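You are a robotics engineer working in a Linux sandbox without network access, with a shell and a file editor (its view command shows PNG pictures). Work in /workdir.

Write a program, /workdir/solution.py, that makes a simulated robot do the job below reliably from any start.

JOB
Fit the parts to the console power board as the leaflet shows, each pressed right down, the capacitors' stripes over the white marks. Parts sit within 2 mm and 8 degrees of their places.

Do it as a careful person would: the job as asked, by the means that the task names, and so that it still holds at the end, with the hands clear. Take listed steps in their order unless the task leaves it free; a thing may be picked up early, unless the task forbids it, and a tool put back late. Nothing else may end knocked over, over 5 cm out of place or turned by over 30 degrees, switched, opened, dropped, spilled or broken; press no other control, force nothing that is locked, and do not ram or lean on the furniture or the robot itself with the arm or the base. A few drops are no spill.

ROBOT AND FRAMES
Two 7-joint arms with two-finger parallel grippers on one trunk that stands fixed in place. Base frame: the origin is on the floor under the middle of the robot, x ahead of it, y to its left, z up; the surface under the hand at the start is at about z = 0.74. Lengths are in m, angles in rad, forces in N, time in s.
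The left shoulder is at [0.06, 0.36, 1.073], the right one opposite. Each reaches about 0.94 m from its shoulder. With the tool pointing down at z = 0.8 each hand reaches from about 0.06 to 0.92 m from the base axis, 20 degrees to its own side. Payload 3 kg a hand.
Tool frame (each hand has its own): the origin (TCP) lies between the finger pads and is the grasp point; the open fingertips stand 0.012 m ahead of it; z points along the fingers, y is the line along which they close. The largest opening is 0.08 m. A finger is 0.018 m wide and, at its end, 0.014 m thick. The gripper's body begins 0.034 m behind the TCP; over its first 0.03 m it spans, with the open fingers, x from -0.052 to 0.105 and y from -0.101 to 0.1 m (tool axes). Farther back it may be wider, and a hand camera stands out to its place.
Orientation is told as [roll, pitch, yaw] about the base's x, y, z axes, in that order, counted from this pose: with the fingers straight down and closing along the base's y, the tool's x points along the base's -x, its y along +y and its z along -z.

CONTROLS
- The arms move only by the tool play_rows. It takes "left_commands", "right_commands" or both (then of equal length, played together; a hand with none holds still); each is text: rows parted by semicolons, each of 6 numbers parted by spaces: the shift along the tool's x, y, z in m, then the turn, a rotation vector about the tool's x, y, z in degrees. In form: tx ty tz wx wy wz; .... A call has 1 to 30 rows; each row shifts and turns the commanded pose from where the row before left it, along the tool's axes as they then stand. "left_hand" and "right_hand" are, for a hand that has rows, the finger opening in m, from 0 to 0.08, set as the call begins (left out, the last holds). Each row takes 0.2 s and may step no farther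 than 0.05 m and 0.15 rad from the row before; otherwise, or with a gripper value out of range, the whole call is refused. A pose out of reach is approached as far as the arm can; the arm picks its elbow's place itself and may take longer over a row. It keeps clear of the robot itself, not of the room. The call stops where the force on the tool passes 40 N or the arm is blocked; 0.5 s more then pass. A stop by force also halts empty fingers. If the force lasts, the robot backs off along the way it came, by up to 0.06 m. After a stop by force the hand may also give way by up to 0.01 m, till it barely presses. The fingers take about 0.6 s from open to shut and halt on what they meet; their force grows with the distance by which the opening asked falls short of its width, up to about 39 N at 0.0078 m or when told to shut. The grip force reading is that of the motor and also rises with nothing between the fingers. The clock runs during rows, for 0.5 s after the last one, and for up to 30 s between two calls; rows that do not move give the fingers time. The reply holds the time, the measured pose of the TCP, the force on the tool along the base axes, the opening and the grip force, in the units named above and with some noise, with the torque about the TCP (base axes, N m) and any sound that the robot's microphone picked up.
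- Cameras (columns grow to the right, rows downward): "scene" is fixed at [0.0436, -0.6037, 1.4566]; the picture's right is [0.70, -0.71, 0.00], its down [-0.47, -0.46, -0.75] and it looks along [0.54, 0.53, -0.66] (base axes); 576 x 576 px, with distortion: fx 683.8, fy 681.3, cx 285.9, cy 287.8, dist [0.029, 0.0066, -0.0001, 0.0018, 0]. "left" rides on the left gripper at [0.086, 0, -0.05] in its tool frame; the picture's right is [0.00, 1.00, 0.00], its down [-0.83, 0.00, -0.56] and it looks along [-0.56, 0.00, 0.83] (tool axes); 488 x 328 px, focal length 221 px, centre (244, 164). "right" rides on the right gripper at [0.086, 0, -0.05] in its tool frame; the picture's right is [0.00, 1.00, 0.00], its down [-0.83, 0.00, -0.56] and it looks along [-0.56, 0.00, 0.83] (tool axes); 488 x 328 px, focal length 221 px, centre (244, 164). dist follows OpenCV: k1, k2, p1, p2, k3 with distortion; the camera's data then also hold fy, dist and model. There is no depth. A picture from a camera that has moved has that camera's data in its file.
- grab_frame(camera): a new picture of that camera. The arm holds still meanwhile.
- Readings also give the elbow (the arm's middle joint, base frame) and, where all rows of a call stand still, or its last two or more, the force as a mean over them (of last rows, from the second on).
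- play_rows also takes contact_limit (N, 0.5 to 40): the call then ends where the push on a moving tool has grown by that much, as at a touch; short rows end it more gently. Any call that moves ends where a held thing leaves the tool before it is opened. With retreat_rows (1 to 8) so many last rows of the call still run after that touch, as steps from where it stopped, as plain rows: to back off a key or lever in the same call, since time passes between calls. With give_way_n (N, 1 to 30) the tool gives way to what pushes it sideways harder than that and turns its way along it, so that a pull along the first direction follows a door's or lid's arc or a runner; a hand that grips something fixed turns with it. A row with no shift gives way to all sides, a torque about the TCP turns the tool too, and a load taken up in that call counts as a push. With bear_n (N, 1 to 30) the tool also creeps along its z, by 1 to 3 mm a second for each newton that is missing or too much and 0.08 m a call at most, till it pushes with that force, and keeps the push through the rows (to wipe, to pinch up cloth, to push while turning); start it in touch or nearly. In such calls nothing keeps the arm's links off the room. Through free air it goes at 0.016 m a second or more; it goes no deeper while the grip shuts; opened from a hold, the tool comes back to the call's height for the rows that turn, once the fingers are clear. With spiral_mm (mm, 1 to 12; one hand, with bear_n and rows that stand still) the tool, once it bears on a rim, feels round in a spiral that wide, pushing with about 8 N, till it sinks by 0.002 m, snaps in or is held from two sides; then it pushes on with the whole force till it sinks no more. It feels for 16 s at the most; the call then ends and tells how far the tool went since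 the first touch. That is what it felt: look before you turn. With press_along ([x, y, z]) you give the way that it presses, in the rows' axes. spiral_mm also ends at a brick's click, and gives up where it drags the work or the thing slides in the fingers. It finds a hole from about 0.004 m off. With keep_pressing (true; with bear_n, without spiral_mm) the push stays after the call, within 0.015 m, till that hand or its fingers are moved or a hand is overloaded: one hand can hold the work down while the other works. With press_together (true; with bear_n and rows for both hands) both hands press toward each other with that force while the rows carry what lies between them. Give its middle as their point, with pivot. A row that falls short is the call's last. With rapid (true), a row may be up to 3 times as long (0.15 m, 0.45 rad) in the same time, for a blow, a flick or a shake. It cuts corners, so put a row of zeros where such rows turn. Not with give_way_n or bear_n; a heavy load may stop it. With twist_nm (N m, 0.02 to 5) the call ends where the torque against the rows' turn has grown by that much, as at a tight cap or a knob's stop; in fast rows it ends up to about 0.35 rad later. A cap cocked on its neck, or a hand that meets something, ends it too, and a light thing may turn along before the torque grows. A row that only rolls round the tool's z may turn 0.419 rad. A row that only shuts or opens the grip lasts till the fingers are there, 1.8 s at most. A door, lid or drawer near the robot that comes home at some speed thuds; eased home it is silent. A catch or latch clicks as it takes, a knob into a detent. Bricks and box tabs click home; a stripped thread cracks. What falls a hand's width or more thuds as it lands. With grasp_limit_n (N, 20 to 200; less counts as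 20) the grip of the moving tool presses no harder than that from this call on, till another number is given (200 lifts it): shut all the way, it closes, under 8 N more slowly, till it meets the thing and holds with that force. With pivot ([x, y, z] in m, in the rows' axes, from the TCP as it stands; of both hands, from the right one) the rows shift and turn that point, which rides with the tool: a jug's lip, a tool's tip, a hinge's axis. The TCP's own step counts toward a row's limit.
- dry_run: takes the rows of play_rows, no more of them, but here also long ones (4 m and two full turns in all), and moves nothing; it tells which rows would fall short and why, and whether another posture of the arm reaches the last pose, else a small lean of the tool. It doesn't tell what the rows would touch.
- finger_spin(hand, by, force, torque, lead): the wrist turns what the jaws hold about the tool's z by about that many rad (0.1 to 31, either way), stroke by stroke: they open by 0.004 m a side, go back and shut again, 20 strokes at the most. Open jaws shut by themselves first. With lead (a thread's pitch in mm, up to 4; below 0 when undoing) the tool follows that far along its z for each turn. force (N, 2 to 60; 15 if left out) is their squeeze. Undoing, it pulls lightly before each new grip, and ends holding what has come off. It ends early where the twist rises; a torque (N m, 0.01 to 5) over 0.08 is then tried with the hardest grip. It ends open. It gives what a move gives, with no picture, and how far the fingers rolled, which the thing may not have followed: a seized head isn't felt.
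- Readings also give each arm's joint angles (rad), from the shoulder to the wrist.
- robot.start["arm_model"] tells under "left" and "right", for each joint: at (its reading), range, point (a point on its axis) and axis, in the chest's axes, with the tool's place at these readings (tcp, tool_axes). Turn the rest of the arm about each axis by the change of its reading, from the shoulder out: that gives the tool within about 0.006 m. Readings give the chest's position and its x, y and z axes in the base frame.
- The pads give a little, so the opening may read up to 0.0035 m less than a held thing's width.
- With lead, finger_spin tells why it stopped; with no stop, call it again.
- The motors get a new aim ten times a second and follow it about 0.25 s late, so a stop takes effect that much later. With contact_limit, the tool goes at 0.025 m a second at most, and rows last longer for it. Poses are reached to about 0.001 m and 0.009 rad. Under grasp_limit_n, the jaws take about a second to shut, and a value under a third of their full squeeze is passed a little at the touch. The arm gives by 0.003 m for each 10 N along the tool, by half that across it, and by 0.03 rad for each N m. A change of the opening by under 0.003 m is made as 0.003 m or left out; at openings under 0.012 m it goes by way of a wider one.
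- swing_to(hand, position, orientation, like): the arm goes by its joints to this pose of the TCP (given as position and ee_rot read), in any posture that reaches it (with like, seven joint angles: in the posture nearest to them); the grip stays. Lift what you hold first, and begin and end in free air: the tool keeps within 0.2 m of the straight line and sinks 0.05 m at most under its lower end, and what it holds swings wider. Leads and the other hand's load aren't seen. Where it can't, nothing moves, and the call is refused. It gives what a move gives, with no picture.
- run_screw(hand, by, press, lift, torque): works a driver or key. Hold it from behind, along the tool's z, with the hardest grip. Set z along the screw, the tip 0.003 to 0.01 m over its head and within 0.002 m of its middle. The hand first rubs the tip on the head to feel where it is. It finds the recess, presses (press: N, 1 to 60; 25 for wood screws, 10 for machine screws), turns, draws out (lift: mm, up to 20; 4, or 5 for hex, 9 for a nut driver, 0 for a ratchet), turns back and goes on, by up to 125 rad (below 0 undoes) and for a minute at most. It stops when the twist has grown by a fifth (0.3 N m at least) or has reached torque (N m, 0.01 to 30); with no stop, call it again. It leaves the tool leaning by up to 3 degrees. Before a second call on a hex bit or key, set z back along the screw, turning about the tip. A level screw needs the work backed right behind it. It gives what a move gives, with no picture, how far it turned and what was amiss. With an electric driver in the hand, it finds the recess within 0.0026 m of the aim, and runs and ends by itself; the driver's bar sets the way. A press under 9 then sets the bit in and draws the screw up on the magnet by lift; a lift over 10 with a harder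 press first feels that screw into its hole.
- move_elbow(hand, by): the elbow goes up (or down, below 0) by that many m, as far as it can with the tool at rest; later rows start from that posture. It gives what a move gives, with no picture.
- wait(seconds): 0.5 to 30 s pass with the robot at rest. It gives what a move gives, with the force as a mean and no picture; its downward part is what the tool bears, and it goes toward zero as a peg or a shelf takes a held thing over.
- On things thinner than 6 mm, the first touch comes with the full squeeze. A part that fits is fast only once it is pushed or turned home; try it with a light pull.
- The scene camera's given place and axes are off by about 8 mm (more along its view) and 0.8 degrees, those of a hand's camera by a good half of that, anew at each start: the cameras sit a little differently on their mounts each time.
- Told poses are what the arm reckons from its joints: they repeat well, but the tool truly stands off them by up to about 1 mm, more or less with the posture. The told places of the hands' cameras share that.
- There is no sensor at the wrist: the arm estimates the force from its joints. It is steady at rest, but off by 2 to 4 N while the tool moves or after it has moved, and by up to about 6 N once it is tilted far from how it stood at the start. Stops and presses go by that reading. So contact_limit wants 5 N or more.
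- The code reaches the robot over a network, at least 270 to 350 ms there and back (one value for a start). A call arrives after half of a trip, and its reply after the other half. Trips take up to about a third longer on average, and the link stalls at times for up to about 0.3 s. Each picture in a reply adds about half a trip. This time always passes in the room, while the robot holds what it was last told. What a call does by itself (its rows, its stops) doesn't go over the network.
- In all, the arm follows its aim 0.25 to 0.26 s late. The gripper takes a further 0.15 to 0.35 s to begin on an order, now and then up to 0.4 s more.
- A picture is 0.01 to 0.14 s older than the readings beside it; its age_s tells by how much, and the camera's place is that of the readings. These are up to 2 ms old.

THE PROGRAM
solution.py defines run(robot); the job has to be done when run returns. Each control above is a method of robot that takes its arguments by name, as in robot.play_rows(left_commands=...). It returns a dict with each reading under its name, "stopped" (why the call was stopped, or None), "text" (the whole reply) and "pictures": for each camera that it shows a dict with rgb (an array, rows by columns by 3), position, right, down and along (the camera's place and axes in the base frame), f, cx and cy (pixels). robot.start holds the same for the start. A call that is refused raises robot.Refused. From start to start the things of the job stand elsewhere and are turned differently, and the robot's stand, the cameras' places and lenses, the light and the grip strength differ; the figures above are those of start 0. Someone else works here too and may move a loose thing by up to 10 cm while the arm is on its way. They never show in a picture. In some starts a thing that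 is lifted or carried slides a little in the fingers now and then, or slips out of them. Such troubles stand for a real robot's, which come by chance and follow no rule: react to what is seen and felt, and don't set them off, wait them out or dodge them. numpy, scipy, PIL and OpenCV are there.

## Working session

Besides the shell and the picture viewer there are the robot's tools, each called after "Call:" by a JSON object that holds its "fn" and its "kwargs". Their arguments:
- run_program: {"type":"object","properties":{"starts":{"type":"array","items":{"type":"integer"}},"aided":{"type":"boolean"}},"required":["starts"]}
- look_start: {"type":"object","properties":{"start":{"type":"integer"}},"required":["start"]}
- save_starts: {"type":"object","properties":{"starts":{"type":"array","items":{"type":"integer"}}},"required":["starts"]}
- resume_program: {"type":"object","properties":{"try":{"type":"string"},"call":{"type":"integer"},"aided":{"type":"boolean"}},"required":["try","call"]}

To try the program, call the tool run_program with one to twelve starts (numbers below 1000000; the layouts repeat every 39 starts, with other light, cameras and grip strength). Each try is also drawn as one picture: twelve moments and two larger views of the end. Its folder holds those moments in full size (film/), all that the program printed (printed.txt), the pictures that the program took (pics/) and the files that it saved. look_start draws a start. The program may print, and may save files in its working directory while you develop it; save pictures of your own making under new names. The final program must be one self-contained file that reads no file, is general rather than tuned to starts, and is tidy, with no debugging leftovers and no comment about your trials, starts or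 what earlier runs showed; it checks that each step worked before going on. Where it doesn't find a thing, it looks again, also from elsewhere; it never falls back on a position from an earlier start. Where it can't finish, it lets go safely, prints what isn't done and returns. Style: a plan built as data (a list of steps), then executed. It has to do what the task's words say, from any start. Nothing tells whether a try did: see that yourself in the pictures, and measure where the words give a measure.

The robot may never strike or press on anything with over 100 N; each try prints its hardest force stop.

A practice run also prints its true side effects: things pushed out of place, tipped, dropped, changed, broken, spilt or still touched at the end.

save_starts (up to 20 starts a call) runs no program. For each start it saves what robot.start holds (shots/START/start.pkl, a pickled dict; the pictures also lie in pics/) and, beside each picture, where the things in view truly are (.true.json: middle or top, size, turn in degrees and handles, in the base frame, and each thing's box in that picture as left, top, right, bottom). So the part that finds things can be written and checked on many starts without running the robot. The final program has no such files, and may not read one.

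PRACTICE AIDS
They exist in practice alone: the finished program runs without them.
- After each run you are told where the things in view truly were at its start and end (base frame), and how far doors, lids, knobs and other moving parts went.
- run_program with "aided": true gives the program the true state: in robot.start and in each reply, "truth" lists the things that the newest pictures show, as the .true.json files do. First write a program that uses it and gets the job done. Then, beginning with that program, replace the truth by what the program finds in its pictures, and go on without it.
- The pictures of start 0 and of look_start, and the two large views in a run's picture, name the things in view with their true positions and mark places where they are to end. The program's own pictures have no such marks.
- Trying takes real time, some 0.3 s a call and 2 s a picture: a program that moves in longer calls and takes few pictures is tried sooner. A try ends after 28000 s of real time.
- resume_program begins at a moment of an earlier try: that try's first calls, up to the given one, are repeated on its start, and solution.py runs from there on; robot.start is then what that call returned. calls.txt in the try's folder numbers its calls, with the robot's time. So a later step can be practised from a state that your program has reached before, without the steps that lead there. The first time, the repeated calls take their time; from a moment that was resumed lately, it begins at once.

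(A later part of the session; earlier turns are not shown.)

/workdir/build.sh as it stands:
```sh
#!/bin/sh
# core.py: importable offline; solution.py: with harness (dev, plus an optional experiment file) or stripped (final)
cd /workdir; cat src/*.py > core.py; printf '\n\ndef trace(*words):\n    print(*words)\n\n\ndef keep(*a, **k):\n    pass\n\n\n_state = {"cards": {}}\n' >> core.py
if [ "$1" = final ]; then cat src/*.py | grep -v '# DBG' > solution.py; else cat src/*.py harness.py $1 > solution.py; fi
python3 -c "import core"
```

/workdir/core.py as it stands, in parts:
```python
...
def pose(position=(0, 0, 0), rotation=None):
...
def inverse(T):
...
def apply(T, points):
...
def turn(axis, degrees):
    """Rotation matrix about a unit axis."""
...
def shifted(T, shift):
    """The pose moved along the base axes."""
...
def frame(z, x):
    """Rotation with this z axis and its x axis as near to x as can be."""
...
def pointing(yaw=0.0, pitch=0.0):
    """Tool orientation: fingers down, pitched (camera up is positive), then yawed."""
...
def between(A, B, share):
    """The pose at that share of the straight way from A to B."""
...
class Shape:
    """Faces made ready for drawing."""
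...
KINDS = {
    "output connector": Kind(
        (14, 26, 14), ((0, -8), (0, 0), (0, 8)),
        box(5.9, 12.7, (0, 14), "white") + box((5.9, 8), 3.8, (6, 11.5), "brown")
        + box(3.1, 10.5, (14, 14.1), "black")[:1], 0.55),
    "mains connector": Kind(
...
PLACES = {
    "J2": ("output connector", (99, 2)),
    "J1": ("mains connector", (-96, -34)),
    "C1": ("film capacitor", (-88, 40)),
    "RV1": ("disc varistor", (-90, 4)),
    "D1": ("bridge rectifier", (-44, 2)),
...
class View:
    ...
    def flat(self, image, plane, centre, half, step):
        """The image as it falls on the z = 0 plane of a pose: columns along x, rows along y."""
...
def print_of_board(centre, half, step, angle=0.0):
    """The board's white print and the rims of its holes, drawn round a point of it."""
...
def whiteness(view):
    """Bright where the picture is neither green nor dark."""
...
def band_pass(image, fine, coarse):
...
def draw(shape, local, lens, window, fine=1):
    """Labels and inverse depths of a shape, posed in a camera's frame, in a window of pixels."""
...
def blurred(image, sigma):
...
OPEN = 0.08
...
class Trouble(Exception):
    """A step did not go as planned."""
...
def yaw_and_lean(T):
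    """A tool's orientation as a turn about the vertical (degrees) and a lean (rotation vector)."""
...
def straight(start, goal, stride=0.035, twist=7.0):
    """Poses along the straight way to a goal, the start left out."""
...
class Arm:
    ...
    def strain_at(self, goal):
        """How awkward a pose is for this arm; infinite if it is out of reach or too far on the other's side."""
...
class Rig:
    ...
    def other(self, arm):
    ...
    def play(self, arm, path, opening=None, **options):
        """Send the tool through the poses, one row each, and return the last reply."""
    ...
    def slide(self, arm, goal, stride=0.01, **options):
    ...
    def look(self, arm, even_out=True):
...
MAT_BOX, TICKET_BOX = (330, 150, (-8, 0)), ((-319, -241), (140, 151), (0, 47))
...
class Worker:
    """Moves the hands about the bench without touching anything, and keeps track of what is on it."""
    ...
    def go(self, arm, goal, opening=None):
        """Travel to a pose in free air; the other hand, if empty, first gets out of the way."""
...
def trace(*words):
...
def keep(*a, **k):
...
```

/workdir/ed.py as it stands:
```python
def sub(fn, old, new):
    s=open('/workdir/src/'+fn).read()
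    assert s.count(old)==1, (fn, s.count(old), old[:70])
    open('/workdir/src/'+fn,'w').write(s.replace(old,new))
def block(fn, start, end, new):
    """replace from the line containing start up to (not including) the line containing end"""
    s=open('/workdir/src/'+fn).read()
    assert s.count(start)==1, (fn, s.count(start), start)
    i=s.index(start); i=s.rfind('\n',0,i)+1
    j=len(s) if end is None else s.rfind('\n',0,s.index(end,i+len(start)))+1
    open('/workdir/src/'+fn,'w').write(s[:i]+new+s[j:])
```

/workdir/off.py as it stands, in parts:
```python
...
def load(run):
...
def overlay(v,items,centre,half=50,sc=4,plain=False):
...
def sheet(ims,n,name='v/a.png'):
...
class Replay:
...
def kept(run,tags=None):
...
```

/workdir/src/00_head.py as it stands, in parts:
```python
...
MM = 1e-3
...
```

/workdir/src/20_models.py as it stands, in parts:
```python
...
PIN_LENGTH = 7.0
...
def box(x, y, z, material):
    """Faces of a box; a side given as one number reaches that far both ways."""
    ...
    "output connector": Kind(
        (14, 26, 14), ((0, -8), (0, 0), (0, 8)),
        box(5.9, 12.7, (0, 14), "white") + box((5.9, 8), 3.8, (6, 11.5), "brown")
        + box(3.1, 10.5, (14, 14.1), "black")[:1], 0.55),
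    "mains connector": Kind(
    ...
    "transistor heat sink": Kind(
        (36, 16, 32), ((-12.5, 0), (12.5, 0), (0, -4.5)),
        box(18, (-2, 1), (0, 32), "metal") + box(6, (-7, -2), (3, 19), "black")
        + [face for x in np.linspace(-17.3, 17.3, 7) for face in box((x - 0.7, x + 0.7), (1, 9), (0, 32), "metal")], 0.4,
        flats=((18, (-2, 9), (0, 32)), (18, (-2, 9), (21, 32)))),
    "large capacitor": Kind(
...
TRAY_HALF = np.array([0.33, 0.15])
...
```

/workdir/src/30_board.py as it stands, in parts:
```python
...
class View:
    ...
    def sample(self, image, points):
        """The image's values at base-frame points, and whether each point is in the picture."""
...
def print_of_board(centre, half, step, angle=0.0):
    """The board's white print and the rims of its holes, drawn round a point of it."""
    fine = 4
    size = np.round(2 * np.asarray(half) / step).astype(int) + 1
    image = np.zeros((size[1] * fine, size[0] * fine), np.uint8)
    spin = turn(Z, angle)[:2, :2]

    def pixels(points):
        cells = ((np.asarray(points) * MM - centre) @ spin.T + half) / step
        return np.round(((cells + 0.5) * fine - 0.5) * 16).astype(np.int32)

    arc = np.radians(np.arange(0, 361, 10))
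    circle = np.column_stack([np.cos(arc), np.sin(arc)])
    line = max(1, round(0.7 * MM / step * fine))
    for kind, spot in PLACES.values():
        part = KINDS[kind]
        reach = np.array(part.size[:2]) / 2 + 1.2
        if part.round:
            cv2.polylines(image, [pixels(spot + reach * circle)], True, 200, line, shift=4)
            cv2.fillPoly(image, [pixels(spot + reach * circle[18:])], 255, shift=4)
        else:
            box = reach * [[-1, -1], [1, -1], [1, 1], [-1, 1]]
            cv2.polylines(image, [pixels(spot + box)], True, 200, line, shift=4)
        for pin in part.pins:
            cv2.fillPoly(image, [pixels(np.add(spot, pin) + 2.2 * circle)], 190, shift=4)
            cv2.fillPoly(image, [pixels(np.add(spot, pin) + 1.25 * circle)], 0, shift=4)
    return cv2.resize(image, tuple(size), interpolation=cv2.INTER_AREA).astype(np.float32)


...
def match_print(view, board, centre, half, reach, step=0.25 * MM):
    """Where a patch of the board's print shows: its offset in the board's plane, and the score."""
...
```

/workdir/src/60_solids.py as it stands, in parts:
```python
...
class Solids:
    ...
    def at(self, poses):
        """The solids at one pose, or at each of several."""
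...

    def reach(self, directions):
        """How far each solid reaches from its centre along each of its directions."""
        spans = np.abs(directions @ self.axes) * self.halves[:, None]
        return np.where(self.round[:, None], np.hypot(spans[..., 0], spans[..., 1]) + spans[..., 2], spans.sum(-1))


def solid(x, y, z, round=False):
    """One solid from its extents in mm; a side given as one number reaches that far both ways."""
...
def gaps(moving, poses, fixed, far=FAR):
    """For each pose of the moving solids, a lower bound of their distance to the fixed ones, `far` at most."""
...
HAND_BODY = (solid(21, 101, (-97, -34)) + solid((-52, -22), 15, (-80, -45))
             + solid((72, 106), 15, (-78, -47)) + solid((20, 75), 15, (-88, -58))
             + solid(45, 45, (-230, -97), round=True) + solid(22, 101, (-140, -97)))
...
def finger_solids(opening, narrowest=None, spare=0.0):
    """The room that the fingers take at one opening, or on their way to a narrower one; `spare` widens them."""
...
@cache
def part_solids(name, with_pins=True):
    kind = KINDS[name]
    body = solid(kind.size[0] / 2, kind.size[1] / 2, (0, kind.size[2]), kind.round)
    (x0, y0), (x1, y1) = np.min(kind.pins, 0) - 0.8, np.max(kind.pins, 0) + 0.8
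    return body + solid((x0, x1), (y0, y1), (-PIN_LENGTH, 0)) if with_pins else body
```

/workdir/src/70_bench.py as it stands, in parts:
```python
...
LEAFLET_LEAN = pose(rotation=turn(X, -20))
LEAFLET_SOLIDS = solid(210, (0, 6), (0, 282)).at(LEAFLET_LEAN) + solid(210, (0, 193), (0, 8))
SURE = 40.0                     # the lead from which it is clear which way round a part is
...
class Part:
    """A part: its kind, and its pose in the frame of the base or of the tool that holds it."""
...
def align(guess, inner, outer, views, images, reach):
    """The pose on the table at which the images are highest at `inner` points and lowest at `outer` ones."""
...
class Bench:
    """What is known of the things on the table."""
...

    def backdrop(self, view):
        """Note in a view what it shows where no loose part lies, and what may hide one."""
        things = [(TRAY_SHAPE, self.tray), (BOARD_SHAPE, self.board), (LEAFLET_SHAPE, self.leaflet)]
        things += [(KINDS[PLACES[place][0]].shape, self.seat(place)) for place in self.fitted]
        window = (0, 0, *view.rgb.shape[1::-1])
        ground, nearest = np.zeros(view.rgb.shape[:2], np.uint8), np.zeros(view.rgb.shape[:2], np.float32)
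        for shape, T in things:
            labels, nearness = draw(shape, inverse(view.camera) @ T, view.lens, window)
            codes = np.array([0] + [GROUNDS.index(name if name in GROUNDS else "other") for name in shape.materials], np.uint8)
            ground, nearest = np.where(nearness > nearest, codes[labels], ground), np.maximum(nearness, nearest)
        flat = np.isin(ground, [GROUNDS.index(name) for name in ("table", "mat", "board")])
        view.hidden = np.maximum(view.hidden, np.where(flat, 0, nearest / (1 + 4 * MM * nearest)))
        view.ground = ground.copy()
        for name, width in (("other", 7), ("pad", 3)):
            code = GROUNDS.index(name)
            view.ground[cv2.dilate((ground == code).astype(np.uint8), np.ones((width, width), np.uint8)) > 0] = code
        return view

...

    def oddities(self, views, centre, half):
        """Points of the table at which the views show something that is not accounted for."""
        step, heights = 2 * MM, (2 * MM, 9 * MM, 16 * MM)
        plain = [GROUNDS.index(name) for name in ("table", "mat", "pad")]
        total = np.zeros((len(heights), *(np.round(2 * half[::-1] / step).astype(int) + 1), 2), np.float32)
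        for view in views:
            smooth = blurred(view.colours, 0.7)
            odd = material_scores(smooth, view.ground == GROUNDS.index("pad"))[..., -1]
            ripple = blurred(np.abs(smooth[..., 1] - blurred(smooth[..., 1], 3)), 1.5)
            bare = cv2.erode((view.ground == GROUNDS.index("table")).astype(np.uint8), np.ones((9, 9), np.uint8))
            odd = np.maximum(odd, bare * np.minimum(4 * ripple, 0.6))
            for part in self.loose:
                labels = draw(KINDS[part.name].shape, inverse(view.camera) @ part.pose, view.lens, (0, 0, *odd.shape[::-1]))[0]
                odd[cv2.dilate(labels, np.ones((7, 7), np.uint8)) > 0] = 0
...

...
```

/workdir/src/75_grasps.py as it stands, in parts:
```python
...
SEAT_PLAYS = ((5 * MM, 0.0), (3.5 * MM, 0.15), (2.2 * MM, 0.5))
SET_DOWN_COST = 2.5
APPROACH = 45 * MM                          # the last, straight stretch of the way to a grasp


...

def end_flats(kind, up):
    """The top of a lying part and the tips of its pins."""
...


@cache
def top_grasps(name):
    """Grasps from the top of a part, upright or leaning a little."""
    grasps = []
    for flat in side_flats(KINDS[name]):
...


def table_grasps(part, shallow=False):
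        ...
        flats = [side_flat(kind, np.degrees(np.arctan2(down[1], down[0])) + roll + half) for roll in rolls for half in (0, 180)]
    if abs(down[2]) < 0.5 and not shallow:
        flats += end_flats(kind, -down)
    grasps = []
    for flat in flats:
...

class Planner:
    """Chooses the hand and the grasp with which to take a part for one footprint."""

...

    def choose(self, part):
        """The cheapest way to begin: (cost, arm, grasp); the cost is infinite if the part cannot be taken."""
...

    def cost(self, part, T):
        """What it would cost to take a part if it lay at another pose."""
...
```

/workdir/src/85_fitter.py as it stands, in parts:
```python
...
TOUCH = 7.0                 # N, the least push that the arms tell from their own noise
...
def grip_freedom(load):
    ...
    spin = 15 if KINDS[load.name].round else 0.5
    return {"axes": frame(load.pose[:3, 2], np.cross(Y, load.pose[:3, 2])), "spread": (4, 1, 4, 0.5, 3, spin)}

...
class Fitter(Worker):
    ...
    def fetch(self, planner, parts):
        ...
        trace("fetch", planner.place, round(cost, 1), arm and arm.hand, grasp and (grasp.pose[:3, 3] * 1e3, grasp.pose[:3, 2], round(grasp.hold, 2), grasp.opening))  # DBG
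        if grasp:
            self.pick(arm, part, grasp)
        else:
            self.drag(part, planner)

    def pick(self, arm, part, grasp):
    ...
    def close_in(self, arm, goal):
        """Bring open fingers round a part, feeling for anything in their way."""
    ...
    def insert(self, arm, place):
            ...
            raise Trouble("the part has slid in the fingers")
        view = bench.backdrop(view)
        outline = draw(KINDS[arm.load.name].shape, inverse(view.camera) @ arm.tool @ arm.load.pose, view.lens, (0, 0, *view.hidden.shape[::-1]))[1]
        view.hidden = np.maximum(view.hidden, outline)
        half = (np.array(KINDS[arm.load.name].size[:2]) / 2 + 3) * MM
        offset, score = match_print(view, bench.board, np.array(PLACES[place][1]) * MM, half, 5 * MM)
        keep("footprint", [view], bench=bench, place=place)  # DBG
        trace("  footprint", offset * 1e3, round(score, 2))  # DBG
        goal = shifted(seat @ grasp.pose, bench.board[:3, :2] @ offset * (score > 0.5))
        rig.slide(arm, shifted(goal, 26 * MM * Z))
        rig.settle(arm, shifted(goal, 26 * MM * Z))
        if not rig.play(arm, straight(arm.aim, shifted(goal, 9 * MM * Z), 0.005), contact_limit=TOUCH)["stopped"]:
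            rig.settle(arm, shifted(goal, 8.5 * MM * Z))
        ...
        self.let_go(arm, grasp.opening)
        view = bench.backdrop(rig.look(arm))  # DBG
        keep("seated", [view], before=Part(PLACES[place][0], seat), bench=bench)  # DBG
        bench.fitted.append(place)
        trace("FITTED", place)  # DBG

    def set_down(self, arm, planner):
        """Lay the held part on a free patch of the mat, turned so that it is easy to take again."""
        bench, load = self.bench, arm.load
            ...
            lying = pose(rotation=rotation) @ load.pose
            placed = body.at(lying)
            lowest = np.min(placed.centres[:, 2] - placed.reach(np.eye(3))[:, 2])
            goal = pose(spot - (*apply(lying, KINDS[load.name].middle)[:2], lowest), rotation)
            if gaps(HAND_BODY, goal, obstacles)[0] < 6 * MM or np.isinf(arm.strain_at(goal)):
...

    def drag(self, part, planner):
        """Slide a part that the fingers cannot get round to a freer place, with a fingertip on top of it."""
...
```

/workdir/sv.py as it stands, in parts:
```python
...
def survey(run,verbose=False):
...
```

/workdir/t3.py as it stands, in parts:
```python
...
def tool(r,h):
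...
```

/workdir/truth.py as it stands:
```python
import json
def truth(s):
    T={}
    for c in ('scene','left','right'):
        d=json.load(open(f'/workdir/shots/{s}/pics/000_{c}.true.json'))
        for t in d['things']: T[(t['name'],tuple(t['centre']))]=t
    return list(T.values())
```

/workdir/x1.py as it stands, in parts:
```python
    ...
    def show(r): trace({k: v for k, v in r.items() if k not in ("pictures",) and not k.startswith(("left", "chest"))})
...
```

View /workdir/v/a.png

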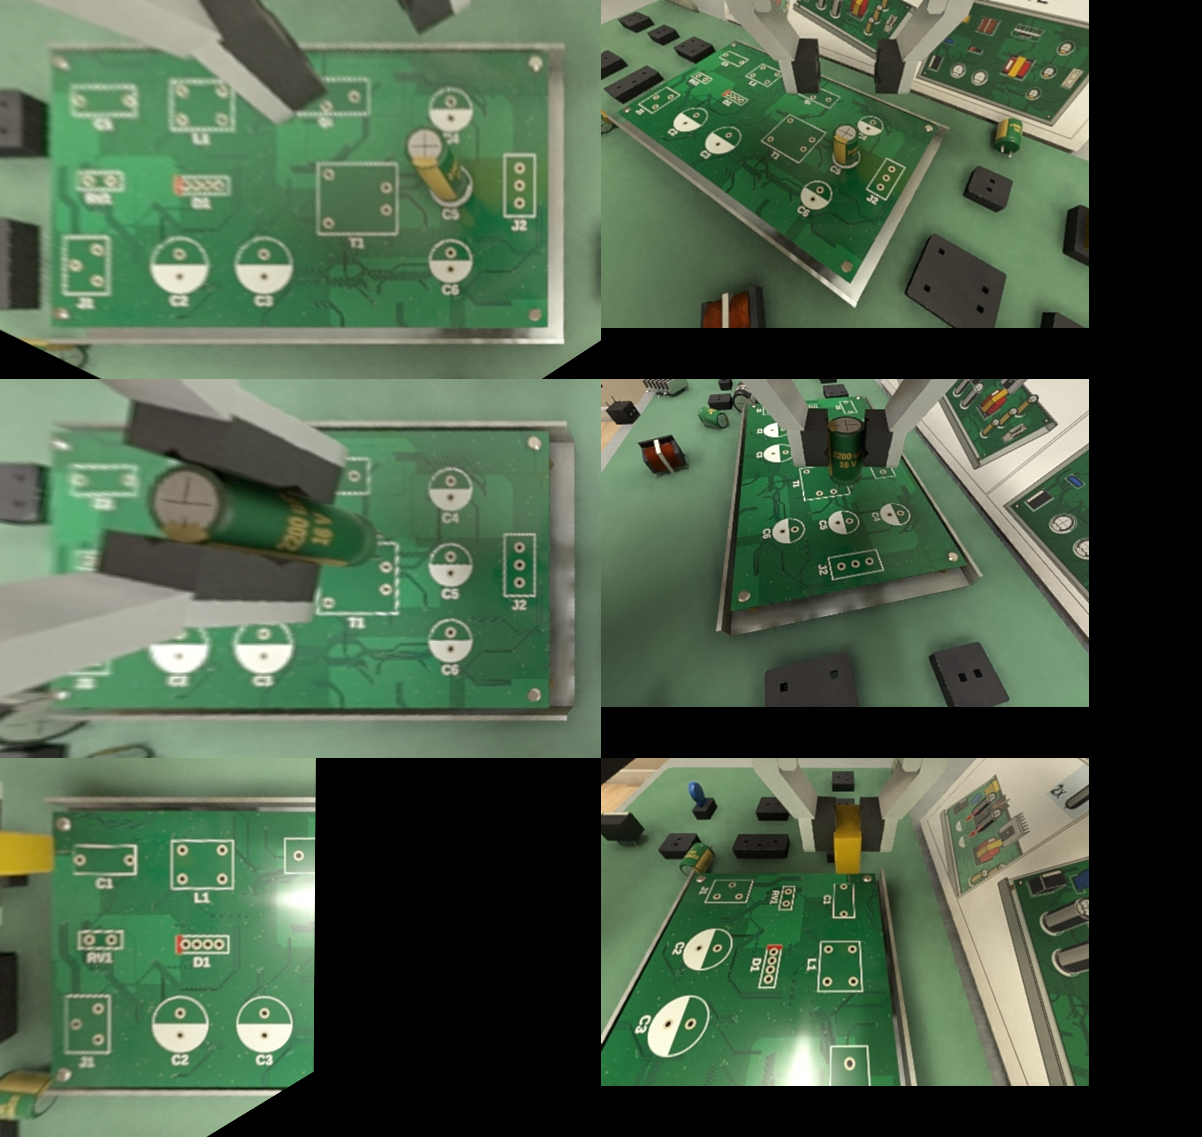

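```bash
cd /workdir && cat > t25.py <<'E'
from sv import *
core.trace=lambda *a:None
run='011_start0'
W,close,wide=survey(run); B=W.bench
st=0.2*MM; acc=0;wt=0
for v in close:
    m=v.flat((v.hidden==0).astype(np.float32)*0+1,B.board,(0,0),(0.115,0.065),st)
    f=v.flat(whiteness(v),B.board,(0,0),(0.115,0.065),st); f=np.clip(band_pass(f,1,20),-30,60)
    acc=acc+f*m; wt=wt+m
im=np.clip(80+3*acc/np.maximum(wt,1),0,255).astype(np.uint8)
mod=print_of_board(np.zeros(2),np.array([0.115,0.065]),st)
out=np.dstack([im,im,np.maximum(im//2,mod.astype(np.uint8)//1)])[::-1]
cv2.imwrite('v/a.png',out)
# outline positions
for pl,(k,spot) in PLACES.items():
    K=KINDS[k]; c=(np.array(spot)+[115,65])*5; r=[]
    for ax in (0,1):
        for s in (-1,1):
            h=K.size[ax]/2+1.2; d=np.arange(-2.4,2.5,0.2)+h; o=K.size[1-ax]/2*5*(0.1 if K.round else 0.9)
            prof=[(im[int(c[1]-o):int(c[1]+o)+1,int(round(c[0]+s*x*5))] if ax==0 else im[int(round(c[1]+s*x*5)),int(c[0]-o):int(c[0]+o)+1]).mean() for x in d]
            r.append(d[np.argmax(prof)]-K.size[ax]/2)
    print(pl,np.round(r,1))
E
python3 t25.py
```

```text
J2 [-0.2 -0.2  0.8  0.8]
J1 [0.6 0.8 1.  0.6]
C1 [1.  0.6 0.6 0.6]
RV1 [1.  0.8 0.8 0.8]
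D1 [0.2 0.8 0.6 0.8]
L1 [1.  0.8 0.8 0.6]
T1 [0.8 1.  0.6 0.8]
C4 [0.8 1.  0.  1.4]
C5 [1.  1.  0.  1.4]
C6 [0.8 1.  0.2 1.2]
Q1 [ 0.6  1.  -0.4 -0.2]
C2 [1.  0.8 0.4 1.2]
C3 [1.  0.8 0.4 1.2]
```

View /workdir/v/a.png

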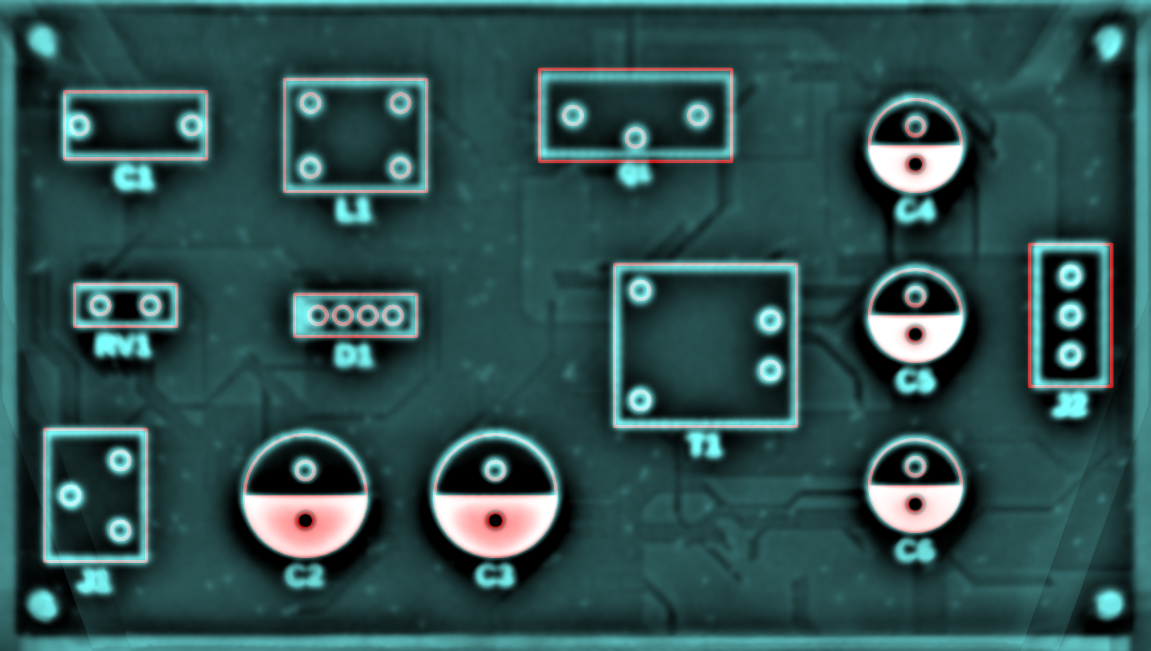

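```bash
cd /workdir && python3 - <<'E'
from ed import *
sub('20_models.py','''        (14, 26, 14), ((0, -8), (0, 0), (0, 8)),''','''        (12, 26, 14), ((0, -8), (0, 0), (0, 8)),''')
sub('20_models.py','''        + box(3.1, 10.5, (14, 14.1), "black")[:1], 0.55),''','''        + box(3.1, 10.5, (14, 14.1), "black")[:1], 0.55,
        flats=(((-6, 8), 3.8, (6, 11.5)), (6, 13, (0, 14)))),''')
sub('20_models.py','(36, 16, 32), ((-12.5','(36, 14, 32), ((-12.5')
sub('20_models.py','flats=((18, (-2, 9), (0, 32)), (18, (-2, 9), (21, 32)))),','flats=((18, (-2, 9), (0, 32)), (18, (-7, 9), (0, 32)))),')
sub('30_board.py','reach = np.array(part.size[:2]) / 2 + 1.2','reach = np.array(part.size[:2]) / 2 + (1.1 if part.round else 0.8)')
block('60_solids.py','def part_solids',None,'''def part_solids(name, with_pins=True):
    kind = KINDS[name]
    body = solid(kind.size[0] / 2, kind.size[1] / 2, (0, kind.size[2]), kind.round)
    for flat in (solid(*sides) for sides in kind.flats):
        if np.any(np.abs(flat.centres) + flat.halves > np.abs(body.centres) + body.halves + 1e-6):
            body += flat
    (x0, y0), (x1, y1) = np.min(kind.pins, 0) - 0.8, np.max(kind.pins, 0) + 0.8
    return body + solid((x0, x1), (y0, y1), (-PIN_LENGTH, 0)) if with_pins else body
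''')
sub('60_solids.py','''    for flat in (solid(*sides) for sides in kind.flats):
        if np.any(np.abs(flat.centres) + flat.halves > np.abs(body.centres) + body.halves + 1e-6):
            body += flat
''','''    bounds = np.abs(body.centres) + body.halves + 1e-6
    for flat in (solid(*sides) for sides in kind.flats):
        if np.any(np.abs(flat.centres) + flat.halves > bounds):
            body += flat
''')
sub('60_solids.py','''    def reach(self, directions):''','''    def extent(self, direction):
        """The least and the greatest reach of all the solids along a direction."""
        middles, spans = self.centres @ direction, self.reach(np.reshape(direction, (1, 3)))[:, 0]
        return np.min(middles - spans), np.max(middles + spans)

    def reach(self, directions):''')
sub('70_bench.py','''LEAFLET_SOLIDS = solid(210, (0, 6), (0, 282)).at(LEAFLET_LEAN) + solid(210, (0, 193), (0, 8))''',
'''LEAFLET_SOLIDS = (solid(210, (0, 6), (0, 282)).at(LEAFLET_LEAN) + solid(210, (0, 193), (0, 8))
                  + solid(210, (-30, 0), (0, 282)).at(pose(193 * MM * Y, turn(X, 20))))''')
sub('70_bench.py','''    def backdrop(self, view):''','''    def locate_board(self, views):
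        """The board, by the edge of its deep green."""
        edge = [((x, side * 63), (0, side)) for x in range(-100, 101, 10) for side in (1, -1)]
        edge += [((side * 112, y), (side, 0)) for y in range(-50, 51, 6) for side in (1, -1)]
        inner, outer = (np.array([[*np.add(point, np.multiply(out, margin)), 0] for point, out in edge]) * MM
                        for margin in (-3, 3))
        images = [blurred(3 * np.log((view.colours[..., 1] + 0.1) / (view.colours[..., 0] + 0.1)), 1.0) for view in views]
        self.board = align(self.board, inner, outer, views, images, 0.11)

    def track_board(self, view):
        """Follow the board, which gives a little to every press, by the free footprints in a view; tell if any show."""
        marks = []
        for place in PLACES.keys() - self.fitted:
            centre = np.array(PLACES[place][1]) * MM
            half = (np.array(KINDS[PLACES[place][0]].size[:2]) / 2 + 3) * MM
            grid = [[*(centre + half * share), 0] for share in itertools.product((-0.7, 0, 0.7), repeat=2)]
            away = np.linalg.norm(self.seat(place)[:3, 3] - view.camera[:3, 3])
            if away < 0.22 and view.sample(view.ground, apply(self.board, grid))[1].sum() >= 5:
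                offset, score = match_print(view, self.board, centre, half, 8 * MM, 0.35 * MM)
                marks += [(*centre, *offset, 0.25 * MM * (away / 0.12) ** 2)] if score > 0.55 else []
                trace("      mark", place, offset * 1e3, round(score, 2), round(away, 2))  # DBG
        if not marks:
            return False
        x, y, dx, dy, spread = np.transpose(sorted(marks))

        def errors(v):
            return np.r_[(v[0] - v[2] * y - dx) / spread, (v[1] + v[2] * x - dy) / spread, v / (4 * MM, 4 * MM, 0.01)]

        u, v, angle = least_squares(errors, [np.median(dx), np.median(dy), 0], loss="soft_l1", x_scale=(MM, MM, 0.01)).x
        self.board = self.board @ pose((u, v, 0), turn(Z, np.degrees(angle)))
        trace("  board moved", np.array([u * 1e3, v * 1e3, np.degrees(angle)]), len(marks))  # DBG
        return True

    def backdrop(self, view):''')
block('75_grasps.py','def end_flats','@cache\ndef top_grasps','')
sub('75_grasps.py','''    if abs(down[2]) < 0.5 and not shallow:
        flats += end_flats(kind, -down)
''','')
sub('75_grasps.py','''    def cost(self, part, T):''','''    def push(self, part):
        """The best way to shove a part to where it can be taken: (cost, arm, start, opening, shift)."""
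        bench, body = self.bench, part_solids(part.name)
        obstacles, floor = bench.obstacles(part), body.at(part.pose).extent(Z)[0]
        level = [axis for axis in part.pose[:3, :3].T if abs(axis[2]) < 0.7]
        rolls = KINDS[part.name].round and abs(part.pose[2, 2]) < 0.7
        headings = [np.degrees(np.arctan2(level[-1][1], level[-1][0])) + angle for angle in range(0, 360, 90 if rolls else 45)]
        options = [(np.inf, None, None, None, None)]
        for index, heading in enumerate(headings):
            direction, starts = turn(Z, heading) @ X, pushing_poses(part, heading)
            penalty = 6.0 if rolls and index % 2 else 0.0
            room = min(0.0, gaps(body, shifted(part.pose, 2 * MM * Z), obstacles)[0]) - 1 * MM
            for length in np.arange(0, 111, 5) * MM:
                shift, moved = direction * length, shifted(part.pose, direction * length)
                if (gaps(body, shifted(moved, 2 * MM * Z), obstacles)[0] < room or penalty + 20 * length > min(options)[0]
                        or (length and not bench.is_safe(part.middle + shift, floor))):
                    break
                starts = [start for opening in {start[2] for start in starts}
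                          for group in [[start for start in starts if start[2] == opening]]
                          for start, free in zip(group, gaps(HAND_BODY + finger_solids(opening),
                                                             [shifted(T, shift) for _, T, _ in group], obstacles, 3 * MM))
                          if free > 2 * MM]
                if not starts:
                    break
                if round(length / MM) % 15 == 5 and length > 10 * MM:
                    for (cost, T, opening), arm in itertools.product(sorted(starts, key=lambda start: start[0]), self.arms):
                        if (strain := arm.strain_at(T) + arm.strain_at(shifted(T, shift))) < 1.5:
                            cost += penalty + 20 * length + strain + self.cost(part, moved)
                            options.append((cost + 1e-9 * len(options), arm, T, opening, shift))
                            break
        return min(options, key=lambda option: option[0])

    def cost(self, part, T):''')
sub('75_grasps.py','''class Planner:''','''def pushing_poses(part, heading):
    """Tool poses that put a fingertip just behind a part that is to go along a heading: (cost, pose, opening)."""
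    direction, across = turn(Z, heading)[:, :2].T
    body = part_solids(part.name).at(part.pose)
    (floor, top), rear = body.extent(Z), body.extent(direction)[0]
    heights = {round(height, 4) for height in (floor + 3 * MM, min(floor + 7 * MM, top - 3 * MM), floor + 11.5 * MM)
               if height < top - 2.5 * MM}
    poses = []
    for opening, sides in ((0.0, (-14.4, 14.4)), (OPEN, (40, 54.4)), (OPEN, (-54.4, -40))):
        choices = []
        for quarter, lean, roll in itertools.product(range(0, 360, 90), (0, -15, -30), (0, 15, -15)):
            rotation = turn(across, lean) @ turn(direction, roll) @ pointing(heading + quarter)
            tip = solid(8.8, sides, (8, 12)).at(pose(rotation=rotation))
            for height, aside in itertools.product(heights, (0, 4 * MM, -4 * MM)):
                position = (direction * (rear - 4 * MM - tip.extent(direction)[1]) + Z * (height - tip.extent(Z)[0])
                            + across * (across @ (part.middle - tip.centres[0]) + aside))
                cost = 0.02 * abs(lean) + 0.03 * abs(roll) + 150 * abs(aside) + 60 * (height - floor) + 0.3 * (opening > 0)
                choices.append((cost, pose(position, rotation), opening))
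        room = gaps(HAND_BODY + finger_solids(opening), [T for _, T, _ in choices], body, 3 * MM)
        poses += [choice for choice, free in zip(choices, room) if free > 1.5 * MM]
    return poses


class Planner:''')
sub('70_bench.py','''    def oddities(self''','''    def is_safe(self, point, floor):
        """Whether a part that rests at that height can be slid to a point without tipping over an edge."""
        u, v, _ = apply(inverse(self.tray), point)
        inside_mat = min(TRAY_HALF - np.abs([u, v]))
        return abs(u) < 0.42 and -0.135 < v < 0.3 and (inside_mat > 8 * MM or floor < self.tray[2, 3] - 4 * MM)

    def oddities(self''')
block('85_fitter.py','    def drag(self',None,'''    def push(self, part, planner):
        """Shove a part that the fingers cannot get round to a freer place."""
        _, arm, start, opening, shift = planner.push(part)
        if arm is None:
            raise Trouble(f"the {part.name} cannot be got at")
        trace("push", round(_, 1), arm.hand, shift * 1e3, yaw_and_lean(start), opening)  # DBG
        self.go(arm, start @ pose(-APPROACH * Z), opening)
        try:
            self.close_in(arm, start)
            goal = shifted(start, shift * (1 + 4 * MM / np.linalg.norm(shift)))
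            self.rig.play(arm, straight(arm.aim, goal, 0.004), contact_limit=TOUCH + 3)
            part.pose = shifted(part.pose, shift + arm.tool[:3, 3] - goal[:3, 3])
            self.rig.slide(arm, between(arm.aim, start, 0.1))
        finally:
            self.rig.slide(arm, arm.aim @ pose(-APPROACH * Z))
''')
sub('85_fitter.py','''        if grasp:
            self.pick(arm, part, grasp)
        else:
            self.drag(part, planner)''','''        if grasp:
            self.pick(arm, part, grasp)
        else:
            self.push(part, planner)''')
sub('85_fitter.py','"spread": (4, 1, 4, 0.5, 3, spin)','"spread": (4, 2, 4, 0.5, 3, spin)')
block('85_fitter.py','        view = bench.backdrop(view)\n        outline','        rig.slide(arm, shifted(goal, 26 * MM * Z))','''        view = bench.backdrop(view)
        window = (0, 0, *view.hidden.shape[::-1])
        held = draw(KINDS[arm.load.name].shape, inverse(view.camera) @ arm.tool @ arm.load.pose, view.lens, window)[1]
        view.hidden = np.maximum(view.hidden, held)
        keep("footprint", [view], bench=bench, place=place)  # DBG
        seat = inverse(bench.board) @ seat
        if not bench.track_board(view):
            self.find_board_again(rig.other(arm))
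        seat = bench.board @ seat
        goal = seat @ grasp.pose
''')
sub('85_fitter.py','''    def set_down(self''','''    def find_board_again(self, arm):
        trace("board lost")  # DBG

    def set_down(self''')
sub('85_fitter.py','''        view = bench.backdrop(rig.look(arm))  # DBG
        keep("seated", [view], before=Part(PLACES[place][0], seat), bench=bench)  # DBG
        bench.fitted.append(place)
''','''        bench.fitted.append(place)
        view = bench.backdrop(rig.look(arm))
        bench.track_board(view)
        keep("seated", [view], before=Part(PLACES[place][0], seat), bench=bench)  # DBG
''')
sub('85_fitter.py','''            placed = body.at(lying)
            lowest = np.min(placed.centres[:, 2] - placed.reach(np.eye(3))[:, 2])
''','''            lowest = body.at(lying).extent(Z)[0]
''')
E
./build.sh; cat > t26.py <<'E'
# push planning for hard cans, from the truth
from sv import *
W=Worker(Replay('008_start0',False))
for s in map(int,sys.argv[1:]):
    T=truth(s); g=lambda n:[t for t in T if t['name']==n]
    c=g('console power board')[0]['centre']; B=Bench(pose((c[0],c[1],0.766),turn(Z,-90)))
    lf=g('leaflet')[0]['centre']; B.leaflet=pose((lf[0]-0.0965,lf[1],0.74),turn(Z,-90)); B.leaflet_found=True
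    B.fitted=['J2','J1','C1','RV1','D1','L1','T1']
    for name,place in (('small capacitor','C4'),):
        P=Planner(B,W.arms,place)
        for t in g(name):
            if t['tilt']<30: continue
            for sg in (1,-1):
                a=np.radians(t['yaw']+90*sg); ax=np.array([np.cos(a),np.sin(a),0])
                p=Part(name,pose(np.array(t['centre'])-ax*(KINDS[name].size[2]-7)/2*MM,frame(ax,Z))); B.loose=[p]
                c=P.choose(p)[0]
                if c>6:
                    t0=time.time(); r=P.push(p)
                    print(s,(apply(inverse(B.tray),t['centre'])*1e3).round(),round(c,1),'push',round(r[0],1),r[1] and (r[1].hand,r[4]*1e3,r[3],yaw_and_lean(r[2])[0].round(),np.degrees(yaw_and_lean(r[2])[1])),round(time.time()-t0),flush=True)
E
python3 t26.py 0 1 7 20 24 28 10 27
```

```text
Traceback (most recent call last):
  File "/workdir/t26.py", line 18, in <module>
    t0=time.time(); r=P.push(p)
                      ~~~~~~^^^
  File "/workdir/core.py", line 1703, in push
    if (gaps(body, shifted(moved, 2 * MM * Z), obstacles)[0] < room or penalty + 20 * length > min(options)[0]
                                                                                               ~~~^^^^^^^^^
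TypeError: '<' not supported between instances of 'Arm' and 'NoneType'
```

```bash
cd /workdir && python3 - <<'E'
from ed import *
block('75_grasps.py','def pushing_poses','class Planner','''def push_headings(part):
    """The headings in which a part may be shoved, each with its cost: a can goes best along its axis."""
    x, y, _ = [axis for axis in part.pose[:3, :3].T if abs(axis[2]) < 0.75][-1]
    rolls = KINDS[part.name].round and abs(part.pose[2, 2]) < 0.75
    turns = [(0, 0), (180, 0), (90, 5), (270, 5)] if rolls else [(angle, angle % 90 / 45) for angle in range(0, 360, 45)]
    return [(np.degrees(np.arctan2(y, x)) + angle, cost) for angle, cost in turns]


def pushers(part, heading, opening, sides):
    """Tool poses that put a fingertip, which spans these sides, just behind a part; and their costs."""
    direction, across = turn(Z, heading)[:, :2].T
    body = part_solids(part.name).at(part.pose)
    (floor, top), rear = body.extent(Z), body.extent(direction)[0]
    heights = [height for height in floor + np.array([2, 7, 11.5]) * MM if height < top - 2.5 * MM]
    poses, costs = [], []
    for quarter, lean, roll in itertools.product(range(0, 360, 90), (0, -15, -30), (0, 15, -15)):
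        rotation = turn(across, lean) @ turn(direction, roll) @ pointing(heading + quarter)
        tip = solid(8.8, sides, (8, 12)).at(pose(rotation=rotation))
        for height, aside in itertools.product(heights, (0, 4 * MM, -4 * MM)):
            poses.append(pose(direction * (rear - 4 * MM - tip.extent(direction)[1]) + Z * (height - tip.extent(Z)[0])
                              + across * (across @ (part.middle - tip.centres[0]) + aside), rotation))
            costs.append(0.02 * abs(lean) + 0.03 * abs(roll) + 150 * abs(aside) + 60 * (height - floor) + 4 * opening)
    free = gaps(HAND_BODY + finger_solids(opening), poses, body, 3 * MM) > 1.5 * MM
    return np.array(poses)[free], np.array(costs)[free]


''')
block('75_grasps.py','    def push(self, part):','    def cost(self, part, T):','''    def push(self, part):
        """The best way to shove a part to where it can be taken: (cost, arm, tool pose, opening, shift)."""
        obstacles, body = self.bench.obstacles(part), part_solids(part.name)
        floor, raised = body.at(part.pose).extent(Z)[0], shifted(part.pose, 2 * MM * Z)
        tightest = min(0.0, gaps(body, raised, obstacles)[0]) - 1 * MM
        best = (np.inf, None, None, None, None)
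        for heading, penalty in push_headings(part):
            ways = {opening_and_sides: pushers(part, heading, *opening_and_sides) for opening_and_sides in PUSHING_TIPS}
            for step in range(23):
                shift = step * 5 * MM * turn(Z, heading) @ X
                if (penalty + 0.1 * step > best[0] or gaps(body, shifted(raised, shift), obstacles)[0] < tightest
                        or (step and not self.bench.is_safe(part.middle + shift, floor))):
                    break
                for key, (poses, costs) in ways.items():
                    free = gaps(HAND_BODY + finger_solids(key[0]), pose(shift) @ poses, obstacles, 3 * MM) > 2 * MM
                    ways[key] = poses[free], costs[free]
                left = [(cost, T, key[0]) for key, way in ways.items() for T, cost in zip(*way)]
                if step % 3 == 1 and step > 1:
                    for (cost, T, opening), arm in itertools.product(sorted(left, key=lambda way: way[0]), self.arms):
                        if (strain := arm.strain_at(T) + arm.strain_at(shifted(T, shift))) < 1.5:
                            cost += penalty + 0.1 * step + strain + self.cost(part, shifted(part.pose, shift))
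                            best = min(best, (cost, arm, T, opening, shift), key=lambda option: option[0])
                            break
        return best

''')
sub('75_grasps.py','SET_DOWN_COST = 2.5\n','SET_DOWN_COST = 2.5\nPUSHING_TIPS = ((0.0, (-14.4, 14.4)), (OPEN, (40, 54.4)), (OPEN, (-54.4, -40)))    # both shut, or either one\n')
E
./build.sh; python3 t26.py 0 1 7 20 24 28 10 27
```

```text
0 [-247.  200.    0.] 6.8 push 13.4 ('left', array([19.92, -1.74,  0.  ]), 0.08, np.float64(-95.0), array([ 0., -0.,  0.])) 2
0 [-247.  200.    0.] 8.2 push 15.9 ('left', array([-19.92,   1.74,   0.  ]), 0.0, np.float64(-93.0), array([-13.83,  15.92,   0.  ])) 2
1 [-192.   79.    8.] 6.1 push 1.5 ('left', array([-19.97,  -1.05,   0.  ]), 0.08, np.float64(-87.0), array([ 0., -0.,  0.])) 6
1 [-192.   79.    8.] 6.2 push 1.4 ('left', array([19.97,  1.05,  0.  ]), 0.0, np.float64(93.0), array([ 0., -0.,  0.])) 9
7 [-279.  123.    8.] inf push inf None 0
7 [-279.  123.    8.] inf push inf None 0
20 [-252.   78.    8.] 6.1 push 1.9 ('left', array([-19.49,   4.5 ,   0.  ]), 0.0, np.float64(-13.0), array([ 0., -0.,  0.])) 3
20 [-252.   78.    8.] 6.2 push 2.3 ('left', array([-34.1 ,   7.87,   0.  ]), 0.0, np.float64(-13.0), array([ 0., -0.,  0.])) 5
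20 [143. 116.   8.] inf push inf None 1
20 [143. 116.   8.] inf push inf None 1
24 [-259.  173.    0.] inf push inf None 2
24 [-259.  173.    0.] inf push inf None 1
28 [-247.  171.    0.] inf push 4.0 ('left', array([46.06, 83.09,  0.  ]), 0.08, np.float64(151.0), array([ 0., -0.,  0.])) 6
28 [-247.  171.    0.] inf push 3.4 ('left', array([38.78, 69.97,  0.  ]), 0.08, np.float64(151.0), array([ 0., -0.,  0.])) 4
10 [-186.  114.    8.] 6.9 push 4.6 ('left', array([-9.39, 17.66,  0.  ]), 0.08, np.float64(-152.0), array([ 0., -0.,  0.])) 3
27 [-139.  -12.    9.] inf push 2.6 ('left', array([-18.67,   7.17,   0.  ]), 0.08, np.float64(159.0), array([ 0., -0.,  0.])) 2
```

```bash
cd /workdir && python3 - <<'E'
from ed import *
block('75_grasps.py','def push_headings','def pushers','''def push_headings(part):
    """The headings in which a part may be shoved, each with its cost: a can goes best along its axis."""
    x, y, _ = [axis for axis in part.pose[:3, :3].T if abs(axis[2]) < 0.75][-1]
    rolls = KINDS[part.name].round and abs(part.pose[2, 2]) < 0.75
    costs = (0, 3, 4, 3) if rolls else (0, 1, 0, 1)
    return sorted(((np.degrees(np.arctan2(y, x)) + 45 * i, costs[i % 4]) for i in range(8)), key=lambda way: way[1])


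''')
sub('75_grasps.py','(0, 4 * MM, -4 * MM)):','np.array([0, 3.5, -3.5, 6.5, -6.5]) * MM):')
sub('75_grasps.py','np.array([2, 7, 11.5]) * MM if height < top - 2.5 * MM','np.array([2, 7, 11.5, 13]) * MM if height < top - 2.5 * MM')
E
./build.sh; python3 t26.py 7 20 24; python3 -c "
from truth import truth
for s in (7,20,24): print([(t['name'][:5],t['centre']) for t in truth(s) if t['name'] in('leaflet','green job tray')])"
```

```text
7 [-279.  123.    8.] inf push 11.5 ('left', array([-0.61, 34.99,  0.  ]), 0.0, np.float64(-179.0), array([ 0., -0.,  0.])) 11
7 [-279.  123.    8.] inf push 10.8 ('left', array([-0.35, 20.  ,  0.  ]), 0.0, np.float64(-179.0), array([ 0., -0.,  0.])) 8
20 [-252.   78.    8.] 6.1 push 1.9 ('left', array([-19.49,   4.5 ,   0.  ]), 0.0, np.float64(-13.0), array([ 0., -0.,  0.])) 4
20 [-252.   78.    8.] 6.2 push 2.3 ('left', array([-34.1 ,   7.87,   0.  ]), 0.0, np.float64(-13.0), array([ 0., -0.,  0.])) 5
20 [143. 116.   8.] inf push 4.2 ('right', array([   1.92, -109.98,    0.  ]), 0.0, np.float64(1.0), array([ 0., -0.,  0.])) 7
20 [143. 116.   8.] inf push 3.9 ('right', array([  1.66, -94.99,   0.  ]), 0.0, np.float64(1.0), array([ 0., -0.,  0.])) 6
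24 [-259.  173.    0.] inf push inf None 3
24 [-259.  173.    0.] inf push inf None 3
[('green', [0.625, 0.01, 0.767]), ('leafl', [0.88, 0.01, 0.873])]
[('green', [0.575, -0.04, 0.767]), ('leafl', [0.83, -0.04, 0.873])]
[('green', [0.475, 0.01, 0.767]), ('leafl', [0.73, 0.01, 0.873])]
```

```bash
cd /workdir && cat > t27.py <<'E'
from off import *
t,c,V,th=kept('013_start0',['review'])[0]; B=th['bench']
ims=[]
tk=Shape(box(*TICKET_BOX,'other'))
for v in V:
    ims+= [overlay(v,[],apply(B.tray,(-0.27,0.16,0.02)),100,3,True),overlay(v,[(tk,B.tray)],apply(B.tray,(-0.27,0.16,0.02)),100,3)]
sheet(ims,2)
E
python3 t27.py
```

```text
(no output)
```

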